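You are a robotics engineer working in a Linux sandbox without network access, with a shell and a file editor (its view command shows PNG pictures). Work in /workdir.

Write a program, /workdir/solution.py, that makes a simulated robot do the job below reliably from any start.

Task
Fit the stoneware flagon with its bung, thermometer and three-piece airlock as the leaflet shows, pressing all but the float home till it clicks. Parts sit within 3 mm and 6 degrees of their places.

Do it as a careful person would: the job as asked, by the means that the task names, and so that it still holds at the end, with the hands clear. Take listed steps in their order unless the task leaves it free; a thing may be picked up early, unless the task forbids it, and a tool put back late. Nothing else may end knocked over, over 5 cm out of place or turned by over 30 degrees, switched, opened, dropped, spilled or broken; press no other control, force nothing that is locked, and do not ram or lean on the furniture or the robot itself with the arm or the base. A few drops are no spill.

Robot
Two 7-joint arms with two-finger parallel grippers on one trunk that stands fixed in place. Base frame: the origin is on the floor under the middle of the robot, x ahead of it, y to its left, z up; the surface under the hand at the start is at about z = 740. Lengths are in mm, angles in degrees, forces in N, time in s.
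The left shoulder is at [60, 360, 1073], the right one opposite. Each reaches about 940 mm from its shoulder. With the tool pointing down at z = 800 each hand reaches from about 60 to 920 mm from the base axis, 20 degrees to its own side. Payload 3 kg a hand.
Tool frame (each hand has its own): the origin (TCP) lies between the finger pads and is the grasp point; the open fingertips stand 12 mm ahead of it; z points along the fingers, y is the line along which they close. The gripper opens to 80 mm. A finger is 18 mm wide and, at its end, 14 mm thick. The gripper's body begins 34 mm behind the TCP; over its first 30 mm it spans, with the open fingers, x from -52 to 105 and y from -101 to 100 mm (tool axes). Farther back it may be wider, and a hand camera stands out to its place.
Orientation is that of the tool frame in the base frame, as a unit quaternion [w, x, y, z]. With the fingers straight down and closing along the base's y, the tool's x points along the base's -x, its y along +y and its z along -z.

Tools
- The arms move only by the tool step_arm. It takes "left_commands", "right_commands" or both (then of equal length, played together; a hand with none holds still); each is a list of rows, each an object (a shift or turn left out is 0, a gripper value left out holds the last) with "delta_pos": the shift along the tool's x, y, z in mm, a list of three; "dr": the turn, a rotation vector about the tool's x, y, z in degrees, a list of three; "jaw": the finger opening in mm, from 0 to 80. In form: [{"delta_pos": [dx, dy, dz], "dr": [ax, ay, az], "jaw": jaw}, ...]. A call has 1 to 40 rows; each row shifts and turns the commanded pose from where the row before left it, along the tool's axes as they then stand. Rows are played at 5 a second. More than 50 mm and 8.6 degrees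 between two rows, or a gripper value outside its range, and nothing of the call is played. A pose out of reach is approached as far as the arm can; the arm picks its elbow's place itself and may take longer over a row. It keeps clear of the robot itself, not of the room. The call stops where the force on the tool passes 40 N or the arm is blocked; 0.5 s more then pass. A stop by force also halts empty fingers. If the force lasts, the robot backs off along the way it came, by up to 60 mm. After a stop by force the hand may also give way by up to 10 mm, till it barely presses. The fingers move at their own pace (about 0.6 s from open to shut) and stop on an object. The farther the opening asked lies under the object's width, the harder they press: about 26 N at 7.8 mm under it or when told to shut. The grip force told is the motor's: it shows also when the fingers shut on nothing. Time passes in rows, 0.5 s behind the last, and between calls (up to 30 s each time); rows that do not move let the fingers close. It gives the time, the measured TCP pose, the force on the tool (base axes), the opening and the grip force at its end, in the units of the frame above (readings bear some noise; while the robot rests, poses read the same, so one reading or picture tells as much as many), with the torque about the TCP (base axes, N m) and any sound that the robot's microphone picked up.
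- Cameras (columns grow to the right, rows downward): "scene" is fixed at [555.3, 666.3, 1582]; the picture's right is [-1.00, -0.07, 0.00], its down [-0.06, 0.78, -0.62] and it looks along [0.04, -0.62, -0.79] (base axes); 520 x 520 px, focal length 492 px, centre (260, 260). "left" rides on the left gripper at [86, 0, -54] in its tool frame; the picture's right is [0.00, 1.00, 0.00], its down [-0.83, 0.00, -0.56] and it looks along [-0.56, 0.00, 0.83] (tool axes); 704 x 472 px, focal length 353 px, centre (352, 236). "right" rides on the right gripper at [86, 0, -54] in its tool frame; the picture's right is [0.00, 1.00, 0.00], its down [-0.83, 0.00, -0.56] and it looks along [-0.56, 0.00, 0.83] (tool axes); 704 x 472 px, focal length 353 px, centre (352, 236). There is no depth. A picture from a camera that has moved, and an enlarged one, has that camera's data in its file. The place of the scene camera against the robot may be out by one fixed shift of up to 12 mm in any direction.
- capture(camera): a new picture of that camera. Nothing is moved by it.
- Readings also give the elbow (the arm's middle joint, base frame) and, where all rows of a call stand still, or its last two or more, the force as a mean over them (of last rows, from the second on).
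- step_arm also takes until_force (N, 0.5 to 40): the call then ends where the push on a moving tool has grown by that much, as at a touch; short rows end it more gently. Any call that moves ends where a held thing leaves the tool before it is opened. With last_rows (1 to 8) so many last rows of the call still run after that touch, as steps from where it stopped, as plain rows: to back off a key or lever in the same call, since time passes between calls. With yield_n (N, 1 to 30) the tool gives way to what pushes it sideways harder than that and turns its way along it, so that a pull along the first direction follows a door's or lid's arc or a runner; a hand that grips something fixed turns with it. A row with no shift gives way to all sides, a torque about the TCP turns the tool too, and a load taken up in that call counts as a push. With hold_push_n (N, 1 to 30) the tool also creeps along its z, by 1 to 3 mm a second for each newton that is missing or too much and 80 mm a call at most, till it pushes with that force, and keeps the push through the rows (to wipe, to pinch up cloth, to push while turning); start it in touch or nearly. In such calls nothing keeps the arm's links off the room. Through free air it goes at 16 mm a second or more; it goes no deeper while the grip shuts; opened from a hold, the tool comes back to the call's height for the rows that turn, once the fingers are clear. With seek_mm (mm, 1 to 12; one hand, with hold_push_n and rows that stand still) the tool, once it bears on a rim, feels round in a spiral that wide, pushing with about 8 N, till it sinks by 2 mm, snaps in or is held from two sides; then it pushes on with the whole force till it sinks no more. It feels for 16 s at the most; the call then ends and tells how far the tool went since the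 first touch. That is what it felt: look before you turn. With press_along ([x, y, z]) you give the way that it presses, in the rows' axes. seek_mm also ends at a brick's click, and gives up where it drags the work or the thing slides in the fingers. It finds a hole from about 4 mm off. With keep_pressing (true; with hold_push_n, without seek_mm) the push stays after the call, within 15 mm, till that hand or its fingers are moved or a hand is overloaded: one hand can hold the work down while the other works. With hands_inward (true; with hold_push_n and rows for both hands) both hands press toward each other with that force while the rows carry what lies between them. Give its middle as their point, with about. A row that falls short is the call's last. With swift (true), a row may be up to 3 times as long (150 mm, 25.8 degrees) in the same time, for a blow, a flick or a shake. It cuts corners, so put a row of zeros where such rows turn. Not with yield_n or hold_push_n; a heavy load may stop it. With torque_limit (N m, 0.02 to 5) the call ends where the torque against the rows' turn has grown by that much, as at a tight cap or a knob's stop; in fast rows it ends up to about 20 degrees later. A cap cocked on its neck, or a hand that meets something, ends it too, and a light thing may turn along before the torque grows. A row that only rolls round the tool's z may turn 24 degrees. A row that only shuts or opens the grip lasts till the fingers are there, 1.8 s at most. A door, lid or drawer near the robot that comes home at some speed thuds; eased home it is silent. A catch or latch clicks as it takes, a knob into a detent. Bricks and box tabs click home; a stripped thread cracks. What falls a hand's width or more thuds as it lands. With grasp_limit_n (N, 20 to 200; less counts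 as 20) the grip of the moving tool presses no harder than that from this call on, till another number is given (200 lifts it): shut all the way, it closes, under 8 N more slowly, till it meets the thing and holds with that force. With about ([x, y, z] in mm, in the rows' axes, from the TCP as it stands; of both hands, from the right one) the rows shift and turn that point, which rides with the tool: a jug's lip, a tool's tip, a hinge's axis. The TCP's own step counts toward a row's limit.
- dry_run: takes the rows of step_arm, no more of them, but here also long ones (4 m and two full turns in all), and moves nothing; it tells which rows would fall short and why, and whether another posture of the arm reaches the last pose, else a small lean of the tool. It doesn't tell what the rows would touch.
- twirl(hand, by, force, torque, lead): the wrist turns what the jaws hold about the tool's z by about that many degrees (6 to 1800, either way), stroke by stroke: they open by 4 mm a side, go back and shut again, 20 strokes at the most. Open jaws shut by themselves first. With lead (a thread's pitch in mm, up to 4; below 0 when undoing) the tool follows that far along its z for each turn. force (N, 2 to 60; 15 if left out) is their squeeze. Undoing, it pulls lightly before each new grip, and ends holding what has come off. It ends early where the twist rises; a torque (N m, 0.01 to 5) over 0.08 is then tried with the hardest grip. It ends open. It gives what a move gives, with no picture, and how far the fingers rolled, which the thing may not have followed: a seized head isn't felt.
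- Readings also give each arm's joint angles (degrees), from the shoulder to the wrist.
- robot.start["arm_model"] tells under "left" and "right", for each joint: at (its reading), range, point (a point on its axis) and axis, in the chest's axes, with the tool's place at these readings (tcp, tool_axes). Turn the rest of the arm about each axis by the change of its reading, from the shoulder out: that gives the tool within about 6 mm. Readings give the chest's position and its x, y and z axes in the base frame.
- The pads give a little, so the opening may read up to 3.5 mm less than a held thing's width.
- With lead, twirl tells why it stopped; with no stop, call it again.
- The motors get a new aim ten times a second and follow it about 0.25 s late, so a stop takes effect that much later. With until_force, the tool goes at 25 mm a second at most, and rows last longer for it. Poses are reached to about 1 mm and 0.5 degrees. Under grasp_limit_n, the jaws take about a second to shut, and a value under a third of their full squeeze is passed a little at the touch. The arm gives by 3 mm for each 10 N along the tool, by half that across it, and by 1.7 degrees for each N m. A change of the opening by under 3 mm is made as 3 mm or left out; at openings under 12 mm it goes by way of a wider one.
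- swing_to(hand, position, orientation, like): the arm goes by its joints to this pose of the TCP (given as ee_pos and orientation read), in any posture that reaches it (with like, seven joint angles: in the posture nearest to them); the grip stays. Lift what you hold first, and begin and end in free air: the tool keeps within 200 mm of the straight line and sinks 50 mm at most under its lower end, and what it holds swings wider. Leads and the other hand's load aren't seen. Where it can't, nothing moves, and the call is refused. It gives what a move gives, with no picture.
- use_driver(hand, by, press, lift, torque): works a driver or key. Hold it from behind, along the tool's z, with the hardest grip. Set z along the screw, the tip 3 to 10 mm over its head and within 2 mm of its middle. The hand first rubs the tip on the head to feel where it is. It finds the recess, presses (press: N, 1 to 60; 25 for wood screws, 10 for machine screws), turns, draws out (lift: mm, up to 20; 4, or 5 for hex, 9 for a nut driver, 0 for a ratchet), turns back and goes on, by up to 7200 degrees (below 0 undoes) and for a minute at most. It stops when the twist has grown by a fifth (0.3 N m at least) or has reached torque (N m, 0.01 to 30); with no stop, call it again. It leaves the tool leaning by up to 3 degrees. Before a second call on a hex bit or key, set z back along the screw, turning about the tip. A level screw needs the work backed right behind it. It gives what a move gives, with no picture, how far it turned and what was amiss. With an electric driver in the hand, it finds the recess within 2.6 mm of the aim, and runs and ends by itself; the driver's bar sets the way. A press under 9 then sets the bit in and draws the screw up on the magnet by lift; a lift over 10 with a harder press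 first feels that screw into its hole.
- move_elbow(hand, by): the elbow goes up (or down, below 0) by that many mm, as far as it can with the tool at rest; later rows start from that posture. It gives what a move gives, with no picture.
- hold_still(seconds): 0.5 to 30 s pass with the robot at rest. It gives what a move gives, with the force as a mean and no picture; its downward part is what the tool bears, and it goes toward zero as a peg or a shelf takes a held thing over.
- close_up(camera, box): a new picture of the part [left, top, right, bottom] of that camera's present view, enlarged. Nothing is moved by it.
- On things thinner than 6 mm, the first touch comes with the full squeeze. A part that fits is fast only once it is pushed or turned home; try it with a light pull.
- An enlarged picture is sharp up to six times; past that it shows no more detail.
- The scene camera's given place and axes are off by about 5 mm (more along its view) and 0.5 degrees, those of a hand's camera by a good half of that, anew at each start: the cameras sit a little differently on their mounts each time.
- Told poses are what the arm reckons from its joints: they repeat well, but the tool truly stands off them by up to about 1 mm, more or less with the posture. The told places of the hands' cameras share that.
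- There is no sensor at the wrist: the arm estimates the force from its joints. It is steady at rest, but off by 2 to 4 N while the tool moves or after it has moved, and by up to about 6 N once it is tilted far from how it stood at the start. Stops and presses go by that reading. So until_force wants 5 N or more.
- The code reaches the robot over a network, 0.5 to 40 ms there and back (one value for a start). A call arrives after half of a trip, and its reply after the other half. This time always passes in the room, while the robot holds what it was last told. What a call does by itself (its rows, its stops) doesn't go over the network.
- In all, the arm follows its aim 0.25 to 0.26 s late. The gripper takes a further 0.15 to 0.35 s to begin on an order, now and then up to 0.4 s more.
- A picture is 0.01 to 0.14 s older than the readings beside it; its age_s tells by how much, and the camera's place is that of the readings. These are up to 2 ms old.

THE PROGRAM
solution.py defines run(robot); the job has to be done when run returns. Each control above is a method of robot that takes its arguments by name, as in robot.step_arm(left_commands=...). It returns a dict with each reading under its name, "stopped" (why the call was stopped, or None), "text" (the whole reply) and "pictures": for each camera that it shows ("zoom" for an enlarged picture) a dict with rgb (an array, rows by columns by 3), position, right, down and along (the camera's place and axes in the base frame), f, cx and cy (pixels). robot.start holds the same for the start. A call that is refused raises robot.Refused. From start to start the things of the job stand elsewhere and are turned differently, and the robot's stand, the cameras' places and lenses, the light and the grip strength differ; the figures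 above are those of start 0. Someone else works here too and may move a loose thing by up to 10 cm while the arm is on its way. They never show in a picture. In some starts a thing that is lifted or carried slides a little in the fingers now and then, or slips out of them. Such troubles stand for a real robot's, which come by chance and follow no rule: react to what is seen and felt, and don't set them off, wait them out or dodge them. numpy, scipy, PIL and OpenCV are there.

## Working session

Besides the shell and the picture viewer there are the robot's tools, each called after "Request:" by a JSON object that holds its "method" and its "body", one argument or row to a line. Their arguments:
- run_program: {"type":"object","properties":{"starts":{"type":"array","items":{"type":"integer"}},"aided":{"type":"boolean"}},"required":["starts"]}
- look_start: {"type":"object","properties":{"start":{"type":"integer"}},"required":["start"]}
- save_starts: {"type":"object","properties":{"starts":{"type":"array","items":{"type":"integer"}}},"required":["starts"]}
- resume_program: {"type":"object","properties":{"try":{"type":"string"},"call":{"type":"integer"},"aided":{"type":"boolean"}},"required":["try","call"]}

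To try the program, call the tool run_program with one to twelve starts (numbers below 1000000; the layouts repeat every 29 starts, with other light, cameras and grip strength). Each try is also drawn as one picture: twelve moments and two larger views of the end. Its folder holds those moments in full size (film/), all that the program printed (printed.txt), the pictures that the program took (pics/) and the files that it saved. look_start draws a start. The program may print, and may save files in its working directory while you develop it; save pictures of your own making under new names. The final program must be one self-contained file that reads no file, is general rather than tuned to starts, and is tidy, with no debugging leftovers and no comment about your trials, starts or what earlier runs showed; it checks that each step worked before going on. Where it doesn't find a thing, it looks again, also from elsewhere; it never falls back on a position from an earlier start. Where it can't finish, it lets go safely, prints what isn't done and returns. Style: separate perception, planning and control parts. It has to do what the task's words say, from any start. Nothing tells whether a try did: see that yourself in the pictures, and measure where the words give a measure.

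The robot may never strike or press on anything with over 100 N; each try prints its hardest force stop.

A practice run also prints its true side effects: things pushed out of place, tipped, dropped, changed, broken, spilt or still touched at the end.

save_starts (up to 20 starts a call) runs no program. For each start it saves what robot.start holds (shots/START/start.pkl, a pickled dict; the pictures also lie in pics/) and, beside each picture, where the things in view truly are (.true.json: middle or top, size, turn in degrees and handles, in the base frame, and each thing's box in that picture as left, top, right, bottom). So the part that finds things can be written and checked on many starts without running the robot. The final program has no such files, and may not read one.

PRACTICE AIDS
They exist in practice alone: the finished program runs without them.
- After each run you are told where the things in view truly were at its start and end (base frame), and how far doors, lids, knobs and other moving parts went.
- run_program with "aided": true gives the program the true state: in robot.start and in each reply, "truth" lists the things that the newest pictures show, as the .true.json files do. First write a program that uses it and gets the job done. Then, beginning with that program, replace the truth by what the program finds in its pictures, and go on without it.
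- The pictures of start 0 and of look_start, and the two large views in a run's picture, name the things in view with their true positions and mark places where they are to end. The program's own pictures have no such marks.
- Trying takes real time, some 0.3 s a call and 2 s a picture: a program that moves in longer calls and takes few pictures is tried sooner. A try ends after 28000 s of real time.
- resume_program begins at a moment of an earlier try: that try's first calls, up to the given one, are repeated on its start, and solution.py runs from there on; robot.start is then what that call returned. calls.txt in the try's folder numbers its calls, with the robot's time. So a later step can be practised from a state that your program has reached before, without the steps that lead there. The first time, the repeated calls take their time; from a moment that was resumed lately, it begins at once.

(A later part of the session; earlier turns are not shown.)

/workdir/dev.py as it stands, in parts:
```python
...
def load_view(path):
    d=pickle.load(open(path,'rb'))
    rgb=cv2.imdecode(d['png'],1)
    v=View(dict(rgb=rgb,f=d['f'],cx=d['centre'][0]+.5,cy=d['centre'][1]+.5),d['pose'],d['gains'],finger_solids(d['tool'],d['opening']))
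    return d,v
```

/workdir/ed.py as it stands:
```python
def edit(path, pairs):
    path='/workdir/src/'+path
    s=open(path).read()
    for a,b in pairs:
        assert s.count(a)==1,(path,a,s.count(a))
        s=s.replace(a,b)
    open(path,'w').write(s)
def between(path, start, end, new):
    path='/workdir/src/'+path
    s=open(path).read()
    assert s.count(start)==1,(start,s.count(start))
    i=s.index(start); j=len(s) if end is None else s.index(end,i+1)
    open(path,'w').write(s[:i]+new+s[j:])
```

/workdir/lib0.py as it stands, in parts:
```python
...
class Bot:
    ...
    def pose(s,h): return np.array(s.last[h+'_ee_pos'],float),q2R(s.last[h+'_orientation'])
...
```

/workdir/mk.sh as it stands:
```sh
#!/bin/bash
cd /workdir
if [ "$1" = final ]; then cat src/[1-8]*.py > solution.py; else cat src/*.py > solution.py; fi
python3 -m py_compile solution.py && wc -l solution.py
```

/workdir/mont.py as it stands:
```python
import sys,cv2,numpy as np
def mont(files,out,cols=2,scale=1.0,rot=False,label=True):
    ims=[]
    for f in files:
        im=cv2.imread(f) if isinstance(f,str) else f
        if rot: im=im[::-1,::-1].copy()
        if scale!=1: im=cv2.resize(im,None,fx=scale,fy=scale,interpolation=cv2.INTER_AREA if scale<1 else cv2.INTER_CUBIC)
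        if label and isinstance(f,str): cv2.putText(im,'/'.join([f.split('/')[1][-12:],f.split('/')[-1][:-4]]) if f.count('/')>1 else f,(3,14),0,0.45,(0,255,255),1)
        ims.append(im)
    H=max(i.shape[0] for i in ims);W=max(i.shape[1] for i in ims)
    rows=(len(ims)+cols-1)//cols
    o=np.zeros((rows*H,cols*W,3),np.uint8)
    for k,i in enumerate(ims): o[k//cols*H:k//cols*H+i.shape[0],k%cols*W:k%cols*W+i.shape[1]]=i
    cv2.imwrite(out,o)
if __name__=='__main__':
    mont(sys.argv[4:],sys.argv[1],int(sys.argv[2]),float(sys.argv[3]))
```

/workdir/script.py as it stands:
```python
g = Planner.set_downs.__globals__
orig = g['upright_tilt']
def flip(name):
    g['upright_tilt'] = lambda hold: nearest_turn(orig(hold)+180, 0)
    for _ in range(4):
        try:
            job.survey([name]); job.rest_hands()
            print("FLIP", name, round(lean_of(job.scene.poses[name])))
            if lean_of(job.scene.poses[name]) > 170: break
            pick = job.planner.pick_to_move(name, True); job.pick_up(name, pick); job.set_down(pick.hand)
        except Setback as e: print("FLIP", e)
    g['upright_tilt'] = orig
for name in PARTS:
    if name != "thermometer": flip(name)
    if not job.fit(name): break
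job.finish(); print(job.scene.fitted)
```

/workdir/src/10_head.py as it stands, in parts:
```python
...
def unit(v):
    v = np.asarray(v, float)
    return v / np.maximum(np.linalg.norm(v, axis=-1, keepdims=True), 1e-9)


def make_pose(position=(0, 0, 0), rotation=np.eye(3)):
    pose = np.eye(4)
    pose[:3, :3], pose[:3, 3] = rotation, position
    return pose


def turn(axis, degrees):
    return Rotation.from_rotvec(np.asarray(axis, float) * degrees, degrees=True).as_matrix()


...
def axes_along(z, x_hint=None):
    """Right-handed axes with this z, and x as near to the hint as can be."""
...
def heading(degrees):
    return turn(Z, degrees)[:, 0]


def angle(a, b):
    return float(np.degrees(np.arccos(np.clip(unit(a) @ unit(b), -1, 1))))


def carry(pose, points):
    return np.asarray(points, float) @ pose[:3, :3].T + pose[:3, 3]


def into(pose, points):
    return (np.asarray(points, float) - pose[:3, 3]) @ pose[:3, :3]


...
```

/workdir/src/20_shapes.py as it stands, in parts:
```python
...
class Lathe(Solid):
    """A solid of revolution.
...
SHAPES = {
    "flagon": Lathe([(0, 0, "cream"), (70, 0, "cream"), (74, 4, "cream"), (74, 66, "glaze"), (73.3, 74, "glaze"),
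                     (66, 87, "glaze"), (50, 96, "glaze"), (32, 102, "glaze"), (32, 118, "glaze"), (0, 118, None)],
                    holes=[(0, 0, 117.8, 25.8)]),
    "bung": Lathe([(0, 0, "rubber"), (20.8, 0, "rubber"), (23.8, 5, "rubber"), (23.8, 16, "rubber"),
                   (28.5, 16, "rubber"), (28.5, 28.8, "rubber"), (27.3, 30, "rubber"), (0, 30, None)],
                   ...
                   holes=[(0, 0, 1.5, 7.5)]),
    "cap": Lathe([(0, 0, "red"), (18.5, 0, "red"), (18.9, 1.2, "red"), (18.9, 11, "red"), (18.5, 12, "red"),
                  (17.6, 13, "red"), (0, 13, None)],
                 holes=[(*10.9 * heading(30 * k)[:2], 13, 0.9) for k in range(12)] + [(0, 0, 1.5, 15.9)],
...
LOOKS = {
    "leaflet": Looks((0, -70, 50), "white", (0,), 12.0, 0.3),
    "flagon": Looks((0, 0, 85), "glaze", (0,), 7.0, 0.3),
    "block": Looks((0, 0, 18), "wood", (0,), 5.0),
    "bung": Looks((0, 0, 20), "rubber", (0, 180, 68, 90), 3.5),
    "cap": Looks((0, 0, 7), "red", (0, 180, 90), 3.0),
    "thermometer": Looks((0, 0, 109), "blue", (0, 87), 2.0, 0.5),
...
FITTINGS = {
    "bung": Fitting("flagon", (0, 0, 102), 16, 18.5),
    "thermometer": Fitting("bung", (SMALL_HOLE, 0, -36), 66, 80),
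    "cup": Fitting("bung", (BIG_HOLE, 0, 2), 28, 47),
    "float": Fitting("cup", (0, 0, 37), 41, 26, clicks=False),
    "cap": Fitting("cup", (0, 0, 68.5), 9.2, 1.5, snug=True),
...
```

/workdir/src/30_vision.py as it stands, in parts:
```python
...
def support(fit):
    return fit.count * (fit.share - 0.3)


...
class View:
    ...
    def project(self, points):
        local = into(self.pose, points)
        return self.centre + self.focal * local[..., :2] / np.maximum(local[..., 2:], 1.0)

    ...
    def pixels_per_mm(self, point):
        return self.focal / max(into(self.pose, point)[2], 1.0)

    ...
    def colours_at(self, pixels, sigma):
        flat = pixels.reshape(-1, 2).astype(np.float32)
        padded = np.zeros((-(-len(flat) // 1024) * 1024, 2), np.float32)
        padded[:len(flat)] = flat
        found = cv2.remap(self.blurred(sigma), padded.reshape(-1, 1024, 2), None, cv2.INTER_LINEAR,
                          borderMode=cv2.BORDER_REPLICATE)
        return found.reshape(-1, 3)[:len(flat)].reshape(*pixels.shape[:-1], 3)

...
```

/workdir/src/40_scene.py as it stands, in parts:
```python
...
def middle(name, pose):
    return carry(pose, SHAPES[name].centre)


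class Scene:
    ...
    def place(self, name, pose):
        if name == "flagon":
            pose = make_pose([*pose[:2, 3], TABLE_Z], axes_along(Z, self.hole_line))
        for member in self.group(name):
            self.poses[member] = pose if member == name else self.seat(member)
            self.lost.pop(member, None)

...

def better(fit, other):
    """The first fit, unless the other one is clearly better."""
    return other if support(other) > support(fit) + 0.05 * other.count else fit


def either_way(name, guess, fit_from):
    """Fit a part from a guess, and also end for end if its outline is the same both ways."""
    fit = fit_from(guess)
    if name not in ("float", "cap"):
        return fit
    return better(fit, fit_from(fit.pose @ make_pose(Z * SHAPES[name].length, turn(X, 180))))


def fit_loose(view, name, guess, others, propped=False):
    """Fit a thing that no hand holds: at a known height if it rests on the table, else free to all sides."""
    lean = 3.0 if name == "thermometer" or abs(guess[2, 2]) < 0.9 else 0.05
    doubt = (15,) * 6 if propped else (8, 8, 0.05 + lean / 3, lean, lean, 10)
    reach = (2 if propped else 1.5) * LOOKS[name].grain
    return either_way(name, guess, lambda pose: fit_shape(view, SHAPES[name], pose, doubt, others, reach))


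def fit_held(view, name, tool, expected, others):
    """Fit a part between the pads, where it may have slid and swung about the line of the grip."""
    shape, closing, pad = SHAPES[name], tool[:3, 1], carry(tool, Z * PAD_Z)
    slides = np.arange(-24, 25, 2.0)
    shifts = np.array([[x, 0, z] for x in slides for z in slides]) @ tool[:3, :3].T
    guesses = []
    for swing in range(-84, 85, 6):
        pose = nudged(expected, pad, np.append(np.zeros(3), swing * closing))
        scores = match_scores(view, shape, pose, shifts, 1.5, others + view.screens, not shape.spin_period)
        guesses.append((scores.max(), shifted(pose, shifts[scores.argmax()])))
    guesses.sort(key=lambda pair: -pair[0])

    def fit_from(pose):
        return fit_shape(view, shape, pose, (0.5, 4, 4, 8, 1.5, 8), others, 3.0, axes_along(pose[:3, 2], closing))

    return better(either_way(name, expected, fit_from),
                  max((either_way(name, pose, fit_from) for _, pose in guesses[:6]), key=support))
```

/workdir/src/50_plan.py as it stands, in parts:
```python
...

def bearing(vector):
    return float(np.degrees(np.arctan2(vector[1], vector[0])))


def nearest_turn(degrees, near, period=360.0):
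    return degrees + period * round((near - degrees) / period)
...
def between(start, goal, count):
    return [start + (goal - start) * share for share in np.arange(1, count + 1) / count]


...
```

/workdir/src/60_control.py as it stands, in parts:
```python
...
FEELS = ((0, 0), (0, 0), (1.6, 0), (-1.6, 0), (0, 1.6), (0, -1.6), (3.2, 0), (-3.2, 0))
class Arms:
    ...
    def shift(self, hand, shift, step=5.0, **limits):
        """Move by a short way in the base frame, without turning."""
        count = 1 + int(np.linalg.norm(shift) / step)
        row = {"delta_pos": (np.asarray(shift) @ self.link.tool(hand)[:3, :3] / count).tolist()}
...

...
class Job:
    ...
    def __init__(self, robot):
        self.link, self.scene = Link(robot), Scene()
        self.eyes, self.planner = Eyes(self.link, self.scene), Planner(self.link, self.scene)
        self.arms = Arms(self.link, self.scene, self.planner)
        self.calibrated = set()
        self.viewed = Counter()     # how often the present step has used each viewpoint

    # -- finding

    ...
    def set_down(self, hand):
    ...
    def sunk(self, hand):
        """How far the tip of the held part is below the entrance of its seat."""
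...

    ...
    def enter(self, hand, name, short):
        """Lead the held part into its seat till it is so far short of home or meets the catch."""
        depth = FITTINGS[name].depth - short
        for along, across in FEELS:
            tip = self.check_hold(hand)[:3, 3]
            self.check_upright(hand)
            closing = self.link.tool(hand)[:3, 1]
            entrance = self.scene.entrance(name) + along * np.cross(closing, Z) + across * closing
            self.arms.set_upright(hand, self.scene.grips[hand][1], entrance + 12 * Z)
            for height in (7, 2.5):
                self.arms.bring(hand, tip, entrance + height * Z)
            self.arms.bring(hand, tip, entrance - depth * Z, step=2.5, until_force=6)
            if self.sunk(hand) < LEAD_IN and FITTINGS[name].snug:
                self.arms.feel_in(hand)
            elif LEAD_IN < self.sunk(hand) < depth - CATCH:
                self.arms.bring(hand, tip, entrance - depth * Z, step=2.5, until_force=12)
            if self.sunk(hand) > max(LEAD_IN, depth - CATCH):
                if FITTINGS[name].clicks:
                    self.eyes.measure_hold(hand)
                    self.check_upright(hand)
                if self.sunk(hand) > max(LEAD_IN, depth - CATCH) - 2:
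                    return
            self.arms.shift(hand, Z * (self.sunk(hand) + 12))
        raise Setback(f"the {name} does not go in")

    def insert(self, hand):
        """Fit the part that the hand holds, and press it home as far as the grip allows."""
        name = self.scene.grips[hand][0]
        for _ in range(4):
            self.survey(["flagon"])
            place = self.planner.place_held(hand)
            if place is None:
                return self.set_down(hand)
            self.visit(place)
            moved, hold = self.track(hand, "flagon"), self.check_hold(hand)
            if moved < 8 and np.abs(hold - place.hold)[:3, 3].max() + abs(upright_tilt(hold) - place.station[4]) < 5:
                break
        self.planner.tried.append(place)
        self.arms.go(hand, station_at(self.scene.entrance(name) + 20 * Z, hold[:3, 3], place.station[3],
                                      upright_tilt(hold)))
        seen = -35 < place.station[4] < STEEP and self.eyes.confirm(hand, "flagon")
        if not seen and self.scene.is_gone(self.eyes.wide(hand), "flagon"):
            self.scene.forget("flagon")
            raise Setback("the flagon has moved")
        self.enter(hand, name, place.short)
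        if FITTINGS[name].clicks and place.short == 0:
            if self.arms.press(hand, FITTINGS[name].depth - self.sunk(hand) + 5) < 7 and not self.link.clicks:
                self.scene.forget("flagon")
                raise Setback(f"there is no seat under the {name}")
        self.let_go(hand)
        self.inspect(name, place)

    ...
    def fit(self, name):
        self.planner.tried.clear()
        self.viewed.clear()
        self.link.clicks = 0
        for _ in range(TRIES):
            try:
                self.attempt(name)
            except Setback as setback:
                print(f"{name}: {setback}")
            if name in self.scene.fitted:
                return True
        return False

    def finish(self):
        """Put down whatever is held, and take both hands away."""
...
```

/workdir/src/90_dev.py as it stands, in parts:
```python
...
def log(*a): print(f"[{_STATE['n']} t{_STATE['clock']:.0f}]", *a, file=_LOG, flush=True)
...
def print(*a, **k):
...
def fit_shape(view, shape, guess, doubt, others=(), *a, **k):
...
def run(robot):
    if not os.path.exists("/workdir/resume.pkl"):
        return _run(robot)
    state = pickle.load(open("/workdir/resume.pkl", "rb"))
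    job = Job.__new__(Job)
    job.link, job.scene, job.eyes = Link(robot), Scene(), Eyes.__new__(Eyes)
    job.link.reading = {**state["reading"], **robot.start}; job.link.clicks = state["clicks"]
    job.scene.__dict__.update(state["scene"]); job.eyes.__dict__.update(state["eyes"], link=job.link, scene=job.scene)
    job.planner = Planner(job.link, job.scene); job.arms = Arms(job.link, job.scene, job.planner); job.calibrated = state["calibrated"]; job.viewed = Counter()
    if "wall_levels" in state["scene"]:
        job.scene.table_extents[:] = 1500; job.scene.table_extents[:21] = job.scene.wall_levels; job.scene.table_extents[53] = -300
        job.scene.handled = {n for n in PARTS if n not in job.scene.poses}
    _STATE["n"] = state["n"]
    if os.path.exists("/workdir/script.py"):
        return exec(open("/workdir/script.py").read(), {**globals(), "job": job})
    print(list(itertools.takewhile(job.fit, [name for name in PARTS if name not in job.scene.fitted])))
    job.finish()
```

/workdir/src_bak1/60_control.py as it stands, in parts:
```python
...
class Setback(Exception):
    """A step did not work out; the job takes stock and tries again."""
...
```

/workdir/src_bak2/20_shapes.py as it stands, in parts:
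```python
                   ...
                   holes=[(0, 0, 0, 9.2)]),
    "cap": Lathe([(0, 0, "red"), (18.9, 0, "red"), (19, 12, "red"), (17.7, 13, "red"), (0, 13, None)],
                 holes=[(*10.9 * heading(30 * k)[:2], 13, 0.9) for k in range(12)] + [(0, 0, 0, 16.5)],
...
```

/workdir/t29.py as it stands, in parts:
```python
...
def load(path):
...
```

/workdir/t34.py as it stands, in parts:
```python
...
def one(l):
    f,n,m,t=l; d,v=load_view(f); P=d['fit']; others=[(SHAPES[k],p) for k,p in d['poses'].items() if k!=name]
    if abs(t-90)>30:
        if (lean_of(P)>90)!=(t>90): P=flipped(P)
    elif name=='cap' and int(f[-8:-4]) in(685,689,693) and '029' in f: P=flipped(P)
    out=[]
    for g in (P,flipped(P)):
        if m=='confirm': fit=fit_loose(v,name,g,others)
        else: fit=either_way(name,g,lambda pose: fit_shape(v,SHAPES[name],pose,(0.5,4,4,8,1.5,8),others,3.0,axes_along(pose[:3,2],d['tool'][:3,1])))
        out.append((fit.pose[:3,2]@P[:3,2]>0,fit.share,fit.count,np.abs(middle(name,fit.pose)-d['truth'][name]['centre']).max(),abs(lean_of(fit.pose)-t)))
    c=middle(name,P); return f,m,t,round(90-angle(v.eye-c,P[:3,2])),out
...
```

```bash
cd /workdir && python3 - <<'E'
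from ed import *
edit('50_plan.py',[('''def bearing(vector):
    return float(np.degrees(np.arctan2(vector[1], vector[0])))


''','')])
edit('10_head.py',[('''def angle(a, b):''','''def bearing(vector):
    return float(np.degrees(np.arctan2(vector[1], vector[0])))


def angle(a, b):''')])
between('40_scene.py','def better(fit, other):','def fit_loose(','''def bore_shade(view, shape, pose):
    """How much darker than its rim the picture shows the far side of the bore in the shape's lower end."""
    *centre, radius = shape.holes[-1]
    radial = np.array([heading(bearing(into(pose, view.eye)) + degrees) for degrees in range(70, 291, 10)])
    rings = carry(pose, np.array([(radius + 0.7) * radial - 0.8 * Z, (radius - 0.7) * radial]) + centre)
    rim, bore = view.colours_at(view.project(rings), 0.15 * view.pixels_per_mm(pose[:3, 3])).mean(-1) + 10
    return np.median(np.log(rim / bore))


def right_way_round(view, name, fit, fit_from):
    """The float and the cap have the same outline both ways: turn the fit end for end if the near end says so."""
    shape, eye = SHAPES[name], into(fit.pose, view.eye)
    if name not in ("float", "cap") or max(-eye[2], eye[2] - shape.length) < 0.18 * np.linalg.norm(eye):
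        return fit
    turned = fit_from(fit.pose @ make_pose(Z * shape.length, turn(X, 180)))
    if eye[2] < 0:
        return turned if bore_shade(view, shape, fit.pose) < 0.1 else fit
    return turned if bore_shade(view, shape, turned.pose) > 0.14 else fit


''')
between('40_scene.py','    reach = (2 if propped else 1.5)','def fit_held(','''
    def fit_from(pose):
        return fit_shape(view, SHAPES[name], pose, doubt, others, (2 if propped else 1.5) * LOOKS[name].grain)

    return right_way_round(view, name, fit_from(guess), fit_from)


''')
between('40_scene.py','    return better(either_way(name, expected',None,'''    unmoved, best = fit_from(expected), max((fit_from(pose) for _, pose in guesses[:6]), key=support)
    fit = best if support(best) > support(unmoved) + 0.05 * best.count else unmoved
    return right_way_round(view, name, fit, fit_from)
''')
s=open('t34.py').read()
i=s.index("        else: fit=either_way"); j=s.index("\n",i)
s=s[:i]+"        else: fit=fit_held(v,name,d['tool'],g,others)"+s[j:]
open('t34.py','w').write(s)
E
time python3 t34.py cap; time python3 t34.py float
```

```text
023_start5/v0239.pkl confirm 0 elev 65 [(True, 0.54, 514, 1.0, 0), (True, 0.54, 514, 0.9, 0)]
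023_start6/v0253.pkl confirm 0 elev 35 [(True, 0.62, 512, 3.0, 0), (True, 0.64, 512, 2.9, 0)]
028_start15/v0376.pkl measure 180 elev -90 [(True, 0.74, 300, 3.4, 0), (True, 0.73, 298, 3.6, 4)]
029_start14/v0552.pkl confirm 0 elev 6 [(True, 0.44, 212, 1.5, 0), (False, 0.42, 365, 0.6, 180)]
029_start14/v0569.pkl confirm 0 elev 6 [(True, 0.56, 212, 2.7, 0), (False, 0.54, 364, 2.5, 180)]
029_start14/v0588.pkl confirm 0 elev 5 [(True, 0.6, 212, 2.0, 0), (False, 0.48, 362, 1.8, 180)]
029_start14/v0592.pkl measure 0 elev 4 [(True, 0.73, 204, 3.3, 1), (False, 0.64, 340, 6.4, 179)]
029_start14/v0621.pkl confirm 180 elev -59 [(True, 0.54, 365, 0.5, 0), (True, 0.54, 362, 0.5, 0)]
029_start14/v0652.pkl confirm 90 elev 6 [(True, 0.55, 211, 2.2, 0), (False, 0.64, 364, 3.4, 2)]
029_start14/v0669.pkl confirm 90 elev 6 [(True, 0.58, 212, 2.9, 4), (False, 0.7, 211, 3.5, 4)]
029_start14/v0685.pkl confirm 90 elev -19 [(True, 0.76, 364, 3.9, 0), (True, 0.79, 364, 4.2, 1)]
029_start14/v0689.pkl confirm 90 elev 4 [(True, 0.66, 213, 2.9, 1), (False, 0.7, 364, 3.0, 3)]
029_start14/v0693.pkl measure 90 elev 5 [(True, 0.79, 187, 0.9, 0), (False, 0.68, 347, 3.2, 1)]
029_start14/v0629.pkl measure 180 elev -81 [(True, 0.81, 332, 2.6, 10), (True, 0.79, 332, 2.6, 10)]
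029_start14/v0747.pkl measure 180 elev -8 [(True, 0.61, 320, 1.2, 0), (False, 0.83, 174, 1.1, 180)]
029_start14/v0806.pkl measure 180 elev -10 [(True, 0.56, 318, 0.9, 0), (False, 0.78, 172, 1.0, 180)]
029_start14/v0863.pkl measure 179 elev -11 [(True, 0.58, 318, 0.8, 0), (False, 0.86, 173, 1.9, 179)]
029_start14/v0922.pkl measure 178 elev -15 [(True, 0.62, 327, 1.6, 0), (False, 0.85, 170, 0.4, 176)]
029_start14/v0981.pkl measure 180 elev -14 [(True, 0.65, 326, 2.5, 1), (True, 0.61, 325, 1.9, 1)]
029_start14/v1390.pkl measure 179 elev -23 [(True, 0.73, 325, 1.5, 1), (False, 0.63, 327, 5.5, 128)]
102 kept 1.0 corrected 0.8725490196078431 share 0.8223910415055262 err 1.1924030176415692 tilt 0.14267897600795443
023_start0/v0212.pkl measure 1 elev 26 [(True, 0.9, 163, 1.4, 0), (False, 0.62, 226, 1.2, 172)]
023_start5/v0216.pkl measure 1 elev 27 [(True, 0.88, 137, 0.9, 0), (False, 0.62, 200, 1.2, 172)]
023_start5/v0220.pkl measure 1 elev 24 [(True, 0.87, 137, 1.0, 1), (False, 0.61, 198, 1.0, 171)]
023_start7/v0195.pkl confirm 0 elev 17 [(True, 0.99, 191, 0.6, 0), (False, 0.69, 259, 0.4, 180)]
023_start7/v0199.pkl measure 0 elev 14 [(True, 0.98, 146, 0.4, 1), (False, 0.95, 136, 0.1, 170)]
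023_start7/v0206.pkl measure 3 elev 14 [(True, 0.87, 147, 0.4, 1), (False, 0.8, 136, 1.1, 165)]
023_start7/v0210.pkl measure 1 elev 14 [(True, 0.9, 159, 0.6, 1), (False, 0.83, 162, 1.4, 175)]
024_start11/v0195.pkl measure 0 elev 24 [(True, 0.99, 139, 0.6, 1), (False, 0.74, 198, 0.8, 175)]
024_start11/v0202.pkl measure 1 elev 25 [(True, 0.99, 140, 0.3, 0), (False, 0.68, 200, 0.6, 173)]
024_start11/v0206.pkl measure 0 elev 25 [(True, 0.96, 140, 0.5, 0), (False, 0.69, 200, 1.2, 175)]
024_start11/v0211.pkl measure 0 elev 30 [(True, 0.77, 142, 29.4, 0), (True, 0.77, 142, 29.4, 0)]
024_start12/v0277.pkl measure 1 elev 41 [(True, 0.88, 52, 0.7, 0), (False, 0.52, 149, 12.1, 96)]
024_start12/v0292.pkl confirm 0 elev 43 [(True, 0.25, 118, 7.5, 9), (True, 0.25, 121, 7.6, 9)]
024_start12/v0294.pkl confirm 0 elev -50 [(False, 0.75, 97, 391.1, 104), (False, 0.73, 95, 390.7, 100)]
024_start13/v0239.pkl measure 0 elev 25 [(True, 0.98, 50, 2.1, 1), (False, 0.52, 160, 30.2, 148)]
024_start9/v0198.pkl measure 0 elev 26 [(True, 0.76, 135, 1.2, 1), (False, 0.63, 196, 0.7, 173)]
024_start9/v0202.pkl measure 1 elev 26 [(True, 0.71, 134, 0.8, 0), (False, 0.59, 197, 0.6, 170)]
024_start9/v0207.pkl measure 0 elev 5 [(True, 0.47, 157, 23.3, 28), (False, 0.48, 160, 23.2, 148)]
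024_start9/v0221.pkl measure 3 elev 26 [(True, 0.98, 138, 0.6, 0), (False, 0.72, 198, 1.1, 174)]
024_start9/v0225.pkl measure 0 elev 26 [(True, 0.96, 138, 0.6, 0), (False, 0.66, 198, 0.3, 174)]
024_start9/v0230.pkl measure 0 elev 33 [(True, 0.71, 146, 27.2, 0), (True, 0.63, 161, 27.2, 0)]
029_start14/v0399.pkl confirm 0 elev 11 [(True, 0.97, 191, 0.4, 0), (False, 0.63, 257, 1.0, 180)]
029_start14/v0403.pkl measure 0 elev 9 [(True, 0.99, 155, 0.7, 0), (False, 0.92, 150, 0.1, 178)]
029_start14/v0429.pkl confirm 90 elev -18 [(True, 0.77, 258, 0.6, 0), (False, 0.84, 191, 1.2, 3)]
029_start14/v0455.pkl confirm 90 elev -18 [(True, 0.83, 258, 0.6, 2), (False, 0.84, 191, 0.8, 3)]
029_start14/v0481.pkl confirm 90 elev -18 [(True, 0.9, 257, 1.2, 1), (False, 0.84, 191, 1.6, 3)]
029_start14/v0510.pkl confirm 90 elev 5 [(True, 1.0, 190, 1.0, 1), (False, 0.85, 192, 0.9, 1)]
029_start14/v0513.pkl confirm 90 elev -12 [(True, 0.76, 259, 1.0, 0), (False, 0.86, 191, 0.9, 3)]
029_start14/v0517.pkl measure 90 elev -11 [(True, 0.7, 229, 0.8, 0), (False, 0.88, 160, 0.4, 3)]
029_start14/v0524.pkl measure 35 elev -10 [(True, 0.71, 162, 1.6, 5), (False, 0.67, 158, 1.0, 111)]
029_start14/v0529.pkl measure 5 elev -6 [(True, 0.73, 157, 1.3, 1), (False, 0.75, 151, 1.6, 173)]
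105 kept 0.9904761904761905 corrected 0.7333333333333333 share 0.920715263684617 err 5.3196964011270715 tilt 0.2910472708017835
real	0m50.841s
user	1m32.197s
sys	0m0.810s

real	0m37.016s
user	1m9.761s
sys	0m0.788s
```

```bash
cd /workdir && cat > t38.py <<'E'
from dev import *
import dev
from multiprocessing import Pool
L=[l for l in pickle.load(open('v/capviews.pkl','rb')) if l[1]=='cap' and l[3] is not None and (l[3]<10 or int(l[0][-8:-4]) in (621,625,629,652,376) and l[0][5:8] in('028','029'))]
def cap(pr,vr=0.9,ring=10.9): return Lathe([(0,0,'red')]+[(r,z,'red') for r,z in pr]+[(0,13,None)],holes=[(*ring*heading(30*k)[:2],13,vr) for k in range(12)]+[(0,0,1.5,15.9)],spin_period=30.)
V={'old':cap([(18.9,0),(19,12),(17.7,13)]),'new':SHAPES['cap'],'a':cap([(18.6,0),(18.9,1.2),(18.9,11.8),(17.7,13)]),'b':cap([(18.7,0),(18.8,12),(17.7,13)]),
'c':cap([(18.7,0),(18.8,12),(17.7,13)],0.9,11),'d':cap([(18.7,0),(18.8,12),(17.7,13)],1.0,11),'e':cap([(18.7,0),(18.8,12),(17.7,13)],0.8,11),'f':cap([(18.6,0),(18.7,12),(17.6,13)],0.9,11.1)}
def one(l):
    f,name,m,t=l; d,v=load_view(f); g=d['fit']; others=[(SHAPES[k],p) for k,p in d['poses'].items() if k!=name]; out=[]
    for k,sh in V.items():
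        if m=='confirm': fit=fit_shape(v,sh,g,(8,8,.05,.05,.05,10),others,4)
        elif m=='find_at_seat': fit=fit_shape(v,sh,g,(1.5,1.5,1.5,2,2,10),others,3)
        else: fit=fit_shape(v,sh,g,(0.5,4,4,8,1.5,8),others,3.0,axes_along(g[:3,2],d['tool'][:3,1]))
        e=middle(name,fit.pose)-d['truth'][name]['centre']; out.append((fit.share,np.linalg.norm(e),e@unit(middle(name,fit.pose)-v.eye)))
    return m,t,out
with Pool(2) as p: R=p.map(one,L)
for i,k in enumerate(V):
    s=k+'\t'
    for m in('confirm','measure_hold','find_at_seat'):
        a=np.array([r[2][i] for r in R if r[0]==m and r[1]<10]); s+=f'{m[:4]} share {a[:,0].mean():.2f} min {np.sort(a[:,0])[:3]} err {a[:,1].mean():.2f} along {a[:,2].mean():.2f} | '
    print(s,np.array([r[2][i][0] for r in R if r[1]>10]))
E
time python3 t38.py
```

```text
old	conf share 0.88 min [0.47 0.5  0.59] err 1.22 along 0.86 | meas share 0.96 min [0.66 0.84 0.9 ] err 0.98 along 0.35 | find share 0.96 min [0.92 0.93 0.93] err 0.95 along -0.61 |  [0.63 0.4  0.71 0.67 0.56]
new	conf share 0.76 min [0.44 0.55 0.56] err 1.17 along 0.78 | meas share 0.96 min [0.73 0.87 0.9 ] err 1.29 along -0.82 | find share 0.96 min [0.88 0.92 0.93] err 2.82 along -2.73 |  [0.74 0.53 0.72 0.81 0.6 ]
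a	conf share 0.84 min [0.47 0.57 0.62] err 1.18 along 0.79 | meas share 0.96 min [0.7  0.86 0.9 ] err 1.09 along -0.50 | find share 0.95 min [0.88 0.92 0.93] err 1.92 along -1.80 |  [0.74 0.47 0.72 0.79 0.6 ]
b	conf share 0.85 min [0.46 0.51 0.55] err 1.21 along 0.82 | meas share 0.95 min [0.72 0.84 0.9 ] err 0.96 along -0.27 | find share 0.95 min [0.89 0.92 0.93] err 2.17 along -2.06 |  [0.73 0.47 0.68 0.75 0.6 ]
c	conf share 0.86 min [0.46 0.51 0.55] err 1.21 along 0.84 | meas share 0.95 min [0.72 0.84 0.89] err 0.91 along -0.11 | find share 0.95 min [0.91 0.92 0.94] err 1.85 along -1.71 |  [0.73 0.47 0.68 0.75 0.6 ]
d	conf share 0.85 min [0.46 0.51 0.55] err 1.24 along 0.84 | meas share 0.94 min [0.67 0.68 0.69] err 0.95 along -0.21 | find share 0.95 min [0.89 0.9  0.9 ] err 2.30 along -2.19 |  [0.73 0.47 0.68 0.75 0.6 ]
e	conf share 0.86 min [0.46 0.51 0.55] err 1.21 along 0.83 | meas share 0.95 min [0.72 0.84 0.89] err 0.94 along -0.25 | find share 0.95 min [0.89 0.92 0.93] err 1.96 along -1.83 |  [0.73 0.47 0.68 0.75 0.6 ]
f	conf share 0.80 min [0.49 0.57 0.62] err 1.23 along 0.86 | meas share 0.94 min [0.72 0.77 0.88] err 1.04 along -0.50 | find share 0.90 min [0.75 0.81 0.86] err 2.89 along -2.80 |  [0.81 0.47 0.65 0.83 0.61]
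real	0m25.953s
user	0m48.062s
sys	0m0.660s
```

```bash
cd /workdir && python3 - <<'E'
from ed import *
edit('20_shapes.py',[
('''    "cap": Lathe([(0, 0, "red"), (18.5, 0, "red"), (18.9, 1.2, "red"), (18.9, 11, "red"), (18.5, 12, "red"),
                  (17.6, 13, "red"), (0, 13, None)],''','''    "cap": Lathe([(0, 0, "red"), (18.9, 0, "red"), (19, 12, "red"), (17.7, 13, "red"), (0, 13, None)],'''),
('''"red", (0, 180, 90), 3.0),''','''"red", (0, 180, 90), 3.0, 0.42),'''),
])
edit('60_control.py',[
('''        """Lead the held part into its seat till it is so far short of home or meets the catch."""
        depth = FITTINGS[name].depth - short
        for along, across in FEELS:
''','''        """Lead the held part into its seat till it is so far short of home or meets the catch; False if it won't."""
        depth = FITTINGS[name].depth - short
        for along, across in FEELS[:2] if FITTINGS[name].snug else FEELS:
'''),
('''                    return
            self.arms.shift(hand, Z * (self.sunk(hand) + 12))
        raise Setback(f"the {name} does not go in")
''','''                    return True
            self.arms.shift(hand, Z * (self.sunk(hand) + 12))
        return False
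'''),
('''        self.enter(hand, name, place.short)
''','''        if not self.enter(hand, name, place.short):
            self.misses[name] += 1
            if self.misses[name] % 2 == 0:      # the fault may lie with the grip, so it is taken afresh
                self.set_down(hand)
            raise Setback(f"the {name} does not go in")
'''),
('''        self.viewed = Counter()     # how often the present step has used each viewpoint
''','''        self.viewed = Counter()     # how often the present step has used each viewpoint
        self.misses = Counter()     # how often each part would not go into its seat
'''),
])
edit('90_dev.py',[("job.viewed = Counter()","job.viewed = Counter(); job.misses = Counter()")])
E
rm -f resume.pkl; mv script.py script_flip.py; ./mk.sh
```

```text
2079 solution.py
```

Request:
{"method": "run_program", "body": {
  "starts": [16,17,18,19,8,9,10,11],
  "aided": true
}}

```text
start 16: the program ran to its end; ended at 702 s after 444 calls; force stops 0; side effects: none; picture: runs/030_start16/film.png
truly, at the start (base frame, mm): stoneware flagon middle [531.0, -69.0, 799.0], turned 174.0 degrees; airlock float middle [617.0, 64.0, 759.0], turned -173.0 degrees; two-hole bung middle [615.0, 135.0, 755.0], turned -57.0 degrees; thermometer middle [592.0, -396.0, 800.0], turned -104.0 degrees; airlock cup middle [689.0, 49.0, 756.0], turned 110.0 degrees; airlock cap middle [743.0, 172.0, 747.0], turned -45.0 degrees; oak block middle [600.0, -360.0, 758.0], turned -104.0 degrees
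truly, at the end (base frame, mm): stoneware flagon middle [529.0, -66.0, 799.0], turned 174.0 degrees; two-hole bung middle [529.0, -66.0, 857.0], turned -86.0 degrees; thermometer middle [530.0, -83.0, 863.0], turned -102.0 degrees; airlock cup middle [528.0, -54.0, 883.0], turned 104.0 degrees; airlock cap middle [528.0, -54.0, 919.0], turned -154.0 degrees; oak block middle [601.0, -363.0, 758.0], turned -102.0 degrees
cap: the left hand did not arrive (stopped in row 4 (left hand): the held thing left the tool; the commanded pose is now the measured one)
cap: the cap slipped out of the fingers
All parts are fitted.

start 17: the program ran to its end; ended at 256 s after 238 calls; force stops 0; side effects: none; picture: runs/030_start17/film.png
truly, at the start (base frame, mm): stoneware flagon middle [468.0, 31.0, 799.0], turned 32.0 degrees; airlock float middle [710.0, -64.0, 759.0], turned 129.0 degrees; two-hole bung middle [677.0, 128.0, 755.0], turned 133.0 degrees; thermometer middle [712.0, -334.0, 800.0], turned -63.0 degrees; airlock cup middle [505.0, -201.0, 756.0], turned -35.0 degrees; airlock cap middle [451.0, 194.0, 747.0], turned 138.0 degrees; oak block middle [695.0, -301.0, 758.0], turned -63.0 degrees
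truly, at the end (base frame, mm): stoneware flagon middle [468.0, 28.0, 799.0], turned 30.0 degrees; airlock float middle [710.0, -64.0, 759.0], turned 129.0 degrees; two-hole bung middle [468.0, 28.0, 857.0], turned -91.0 degrees; thermometer middle [468.0, 11.0, 863.0], turned -65.0 degrees; airlock cup middle [617.0, -115.0, 756.0], turned 170.0 degrees; airlock cap middle [451.0, 194.0, 747.0], turned 138.0 degrees
cup: the cup can't be made out in the fingers
cup: the cup can't be made out in the fingers
cup: the cup can't be made out in the fingers
cup: the cup can't be made out in the fingers
cup: the cup can't be made out in the fingers
cup: the cup can't be made out in the fingers
cup: the cup can't be made out in the fingers
cup: the cup can't be made out in the fingers
cup: the cup can't be made out in the fingers
cup: the cup can't be made out in the fingers
cup: the cup can't be made out in the fingers
cup: the cup can't be made out in the fingers
cup: the cup can't be made out in the fingers
cup: the cup can't be made out in the fingers
cup: the cup can't be made out in the fingers
cup: the cup can't be made out in the fingers
Not fitted: cup, float, cap

start 18: the program ran to its end; ended at 353 s after 280 calls; force stops 0; side effects: none; picture: runs/030_start18/film.png
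truly, at the start (base frame, mm): stoneware flagon middle [691.0, 69.0, 799.0], turned -5.0 degrees; airlock float middle [431.0, 134.0, 759.0], turned 80.0 degrees; two-hole bung middle [687.0, 253.0, 755.0], turned 89.0 degrees; thermometer middle [742.0, -283.0, 800.0], turned -74.0 degrees; airlock cup middle [588.0, -305.0, 756.0], turned 165.0 degrees; airlock cap middle [560.0, 202.0, 747.0], turned -4.0 degrees; oak block middle [731.0, -248.0, 758.0], turned -74.0 degrees; leaflet middle [914.0, 151.0, 873.0], turned -88.0 degrees
truly, at the end (base frame, mm): stoneware flagon middle [692.0, 68.0, 799.0], turned -5.0 degrees; two-hole bung middle [692.0, 68.0, 857.0], turned 88.0 degrees; thermometer middle [693.0, 85.0, 863.0], turned -78.0 degrees; airlock cup middle [692.0, 56.0, 883.0], turned -74.0 degrees; airlock cap middle [692.0, 56.0, 919.0], turned -4.0 degrees
All parts are fitted.

start 19: the program ran to its end; ended at 364 s after 306 calls; force stops 0; side effects: none; picture: runs/030_start19/film.png
truly, at the start (base frame, mm): stoneware flagon middle [708.0, -23.0, 799.0], turned -108.0 degrees; airlock float middle [585.0, 190.0, 759.0], turned 58.0 degrees; two-hole bung middle [561.0, -73.0, 755.0], turned 4.0 degrees; thermometer middle [709.0, -243.0, 800.0], turned -66.0 degrees; airlock cup middle [571.0, -187.0, 756.0], turned -122.0 degrees; airlock cap middle [506.0, 81.0, 747.0], turned -134.0 degrees; oak block middle [693.0, -210.0, 758.0], turned -66.0 degrees
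truly, at the end (base frame, mm): stoneware flagon middle [708.0, -22.0, 799.0], turned -108.0 degrees; airlock float middle [698.0, -18.0, 900.0], turned 89.0 degrees; two-hole bung middle [708.0, -22.0, 857.0], turned -20.0 degrees; thermometer middle [724.0, -28.0, 863.0], turned -65.0 degrees; airlock cup middle [697.0, -18.0, 883.0], turned -178.0 degrees; airlock cap middle [697.0, -18.0, 919.0], turned -178.0 degrees
bung: the right hand did not arrive (stopped in row 5 (right hand): the force on the tool changed by as much as was asked; the commanded pose now lies on the row's line, as far along as the tool got)
bung: the bung has moved
All parts are fitted.

start 8: the program ran to its end; ended at 433 s after 333 calls; force stops 0; side effects: none; picture: runs/030_start8/film.png
truly, at the start (base frame, mm): stoneware flagon middle [730.0, 56.0, 799.0], turned -180.0 degrees; airlock float middle [621.0, 139.0, 759.0], turned -120.0 degrees; two-hole bung middle [709.0, 225.0, 755.0], turned -86.0 degrees; thermometer middle [769.0, -204.0, 800.0], turned -62.0 degrees; airlock cup middle [678.0, -130.0, 756.0], turned -166.0 degrees; airlock cap middle [564.0, 211.0, 747.0], turned 164.0 degrees; oak block middle [751.0, -171.0, 758.0], turned -62.0 degrees
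truly, at the end (base frame, mm): stoneware flagon middle [729.0, 56.0, 799.0], turned -179.0 degrees; airlock float middle [727.0, 42.0, 900.0], turned -135.0 degrees; two-hole bung middle [729.0, 56.0, 857.0], turned 76.0 degrees; thermometer middle [734.0, 73.0, 863.0], turned -124.0 degrees; airlock cup middle [726.0, 45.0, 883.0], turned 126.0 degrees; airlock cap middle [726.0, 45.0, 919.0], turned 147.0 degrees
thermometer: the thermometer slipped out of the fingers
thermometer: the thermometer slipped out of the fingers
cup: the cup has moved
All parts are fitted.

start 9: the program ran to its end; ended at 323 s after 264 calls; force stops 0; side effects: none; picture: runs/030_start9/film.png
truly, at the start (base frame, mm): stoneware flagon middle [721.0, -22.0, 799.0], turned 147.0 degrees; airlock float middle [543.0, 292.0, 759.0], turned -31.0 degrees; two-hole bung middle [686.0, 190.0, 755.0], turned -79.0 degrees; thermometer middle [773.0, -245.0, 800.0], turned -97.0 degrees; airlock cup middle [543.0, 32.0, 756.0], turned 162.0 degrees; airlock cap middle [760.0, 169.0, 747.0], turned 98.0 degrees; oak block middle [777.0, -208.0, 758.0], turned -97.0 degrees; leaflet middle [909.0, 315.0, 873.0], turned -90.0 degrees
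truly, at the end (base frame, mm): stoneware flagon middle [721.0, -22.0, 799.0], turned 147.0 degrees; airlock float middle [718.0, -11.0, 900.0], turned -1.0 degrees; two-hole bung middle [721.0, -22.0, 857.0], turned -80.0 degrees; thermometer middle [724.0, -39.0, 863.0], turned -95.0 degrees; airlock cup middle [719.0, -10.0, 883.0], turned 119.0 degrees; airlock cap middle [719.0, -10.0, 919.0], turned 68.0 degrees
All parts are fitted.

start 10: the program ran to its end; ended at 471 s after 368 calls; force stops 0; side effects: none; picture: runs/030_start10/film.png
truly, at the start (base frame, mm): stoneware flagon middle [695.0, -138.0, 799.0], turned 92.0 degrees; airlock float middle [804.0, -133.0, 759.0], turned -80.0 degrees; two-hole bung middle [655.0, -10.0, 755.0], turned 16.0 degrees; thermometer middle [863.0, -282.0, 800.0], turned -61.0 degrees; airlock cup middle [705.0, -407.0, 756.0], turned 84.0 degrees; airlock cap middle [667.0, 249.0, 747.0], turned 114.0 degrees; leaflet middle [979.0, 241.0, 873.0], turned -80.0 degrees
truly, at the end (base frame, mm): stoneware flagon middle [695.0, -141.0, 799.0], turned 94.0 degrees; two-hole bung middle [695.0, -141.0, 857.0], turned 93.0 degrees; thermometer middle [694.0, -124.0, 863.0], turned -54.0 degrees; airlock cup middle [695.0, -153.0, 883.0], turned -74.0 degrees; airlock cap middle [695.0, -153.0, 919.0], turned 99.0 degrees
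cap: the cap is not in its seat
cap: the cap has moved
All parts are fitted.

start 11: the program ran to its end; ended at 399 s after 298 calls; force stops 0; side effects: none; picture: runs/030_start11/film.png
truly, at the start (base frame, mm): stoneware flagon middle [724.0, -43.0, 799.0], turned -142.0 degrees; airlock float middle [742.0, 94.0, 759.0], turned 57.0 degrees; two-hole bung middle [633.0, 164.0, 755.0], turned 6.0 degrees; thermometer middle [750.0, -267.0, 800.0], turned -98.0 degrees; airlock cup middle [512.0, -116.0, 756.0], turned 102.0 degrees; airlock cap middle [563.0, 66.0, 747.0], turned 82.0 degrees; oak block middle [755.0, -231.0, 758.0], turned -98.0 degrees; leaflet middle [959.0, 254.0, 873.0], turned -90.0 degrees
truly, at the end (base frame, mm): stoneware flagon middle [724.0, -43.0, 799.0], turned -142.0 degrees; airlock float middle [721.0, -33.0, 900.0], turned 58.0 degrees; two-hole bung middle [724.0, -43.0, 857.0], turned -69.0 degrees; thermometer middle [730.0, -59.0, 863.0], turned -94.0 degrees; airlock cup middle [720.0, -31.0, 883.0], turned 94.0 degrees; airlock cap middle [720.0, -31.0, 919.0], turned 97.0 degrees
cup: the left hand did not arrive (stopped in row 8 (left hand): the force on the tool changed by as much as was asked; the commanded pose now lies on the row's line, as far along as the tool got)
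cup: the cup has moved
All parts are fitted.
```

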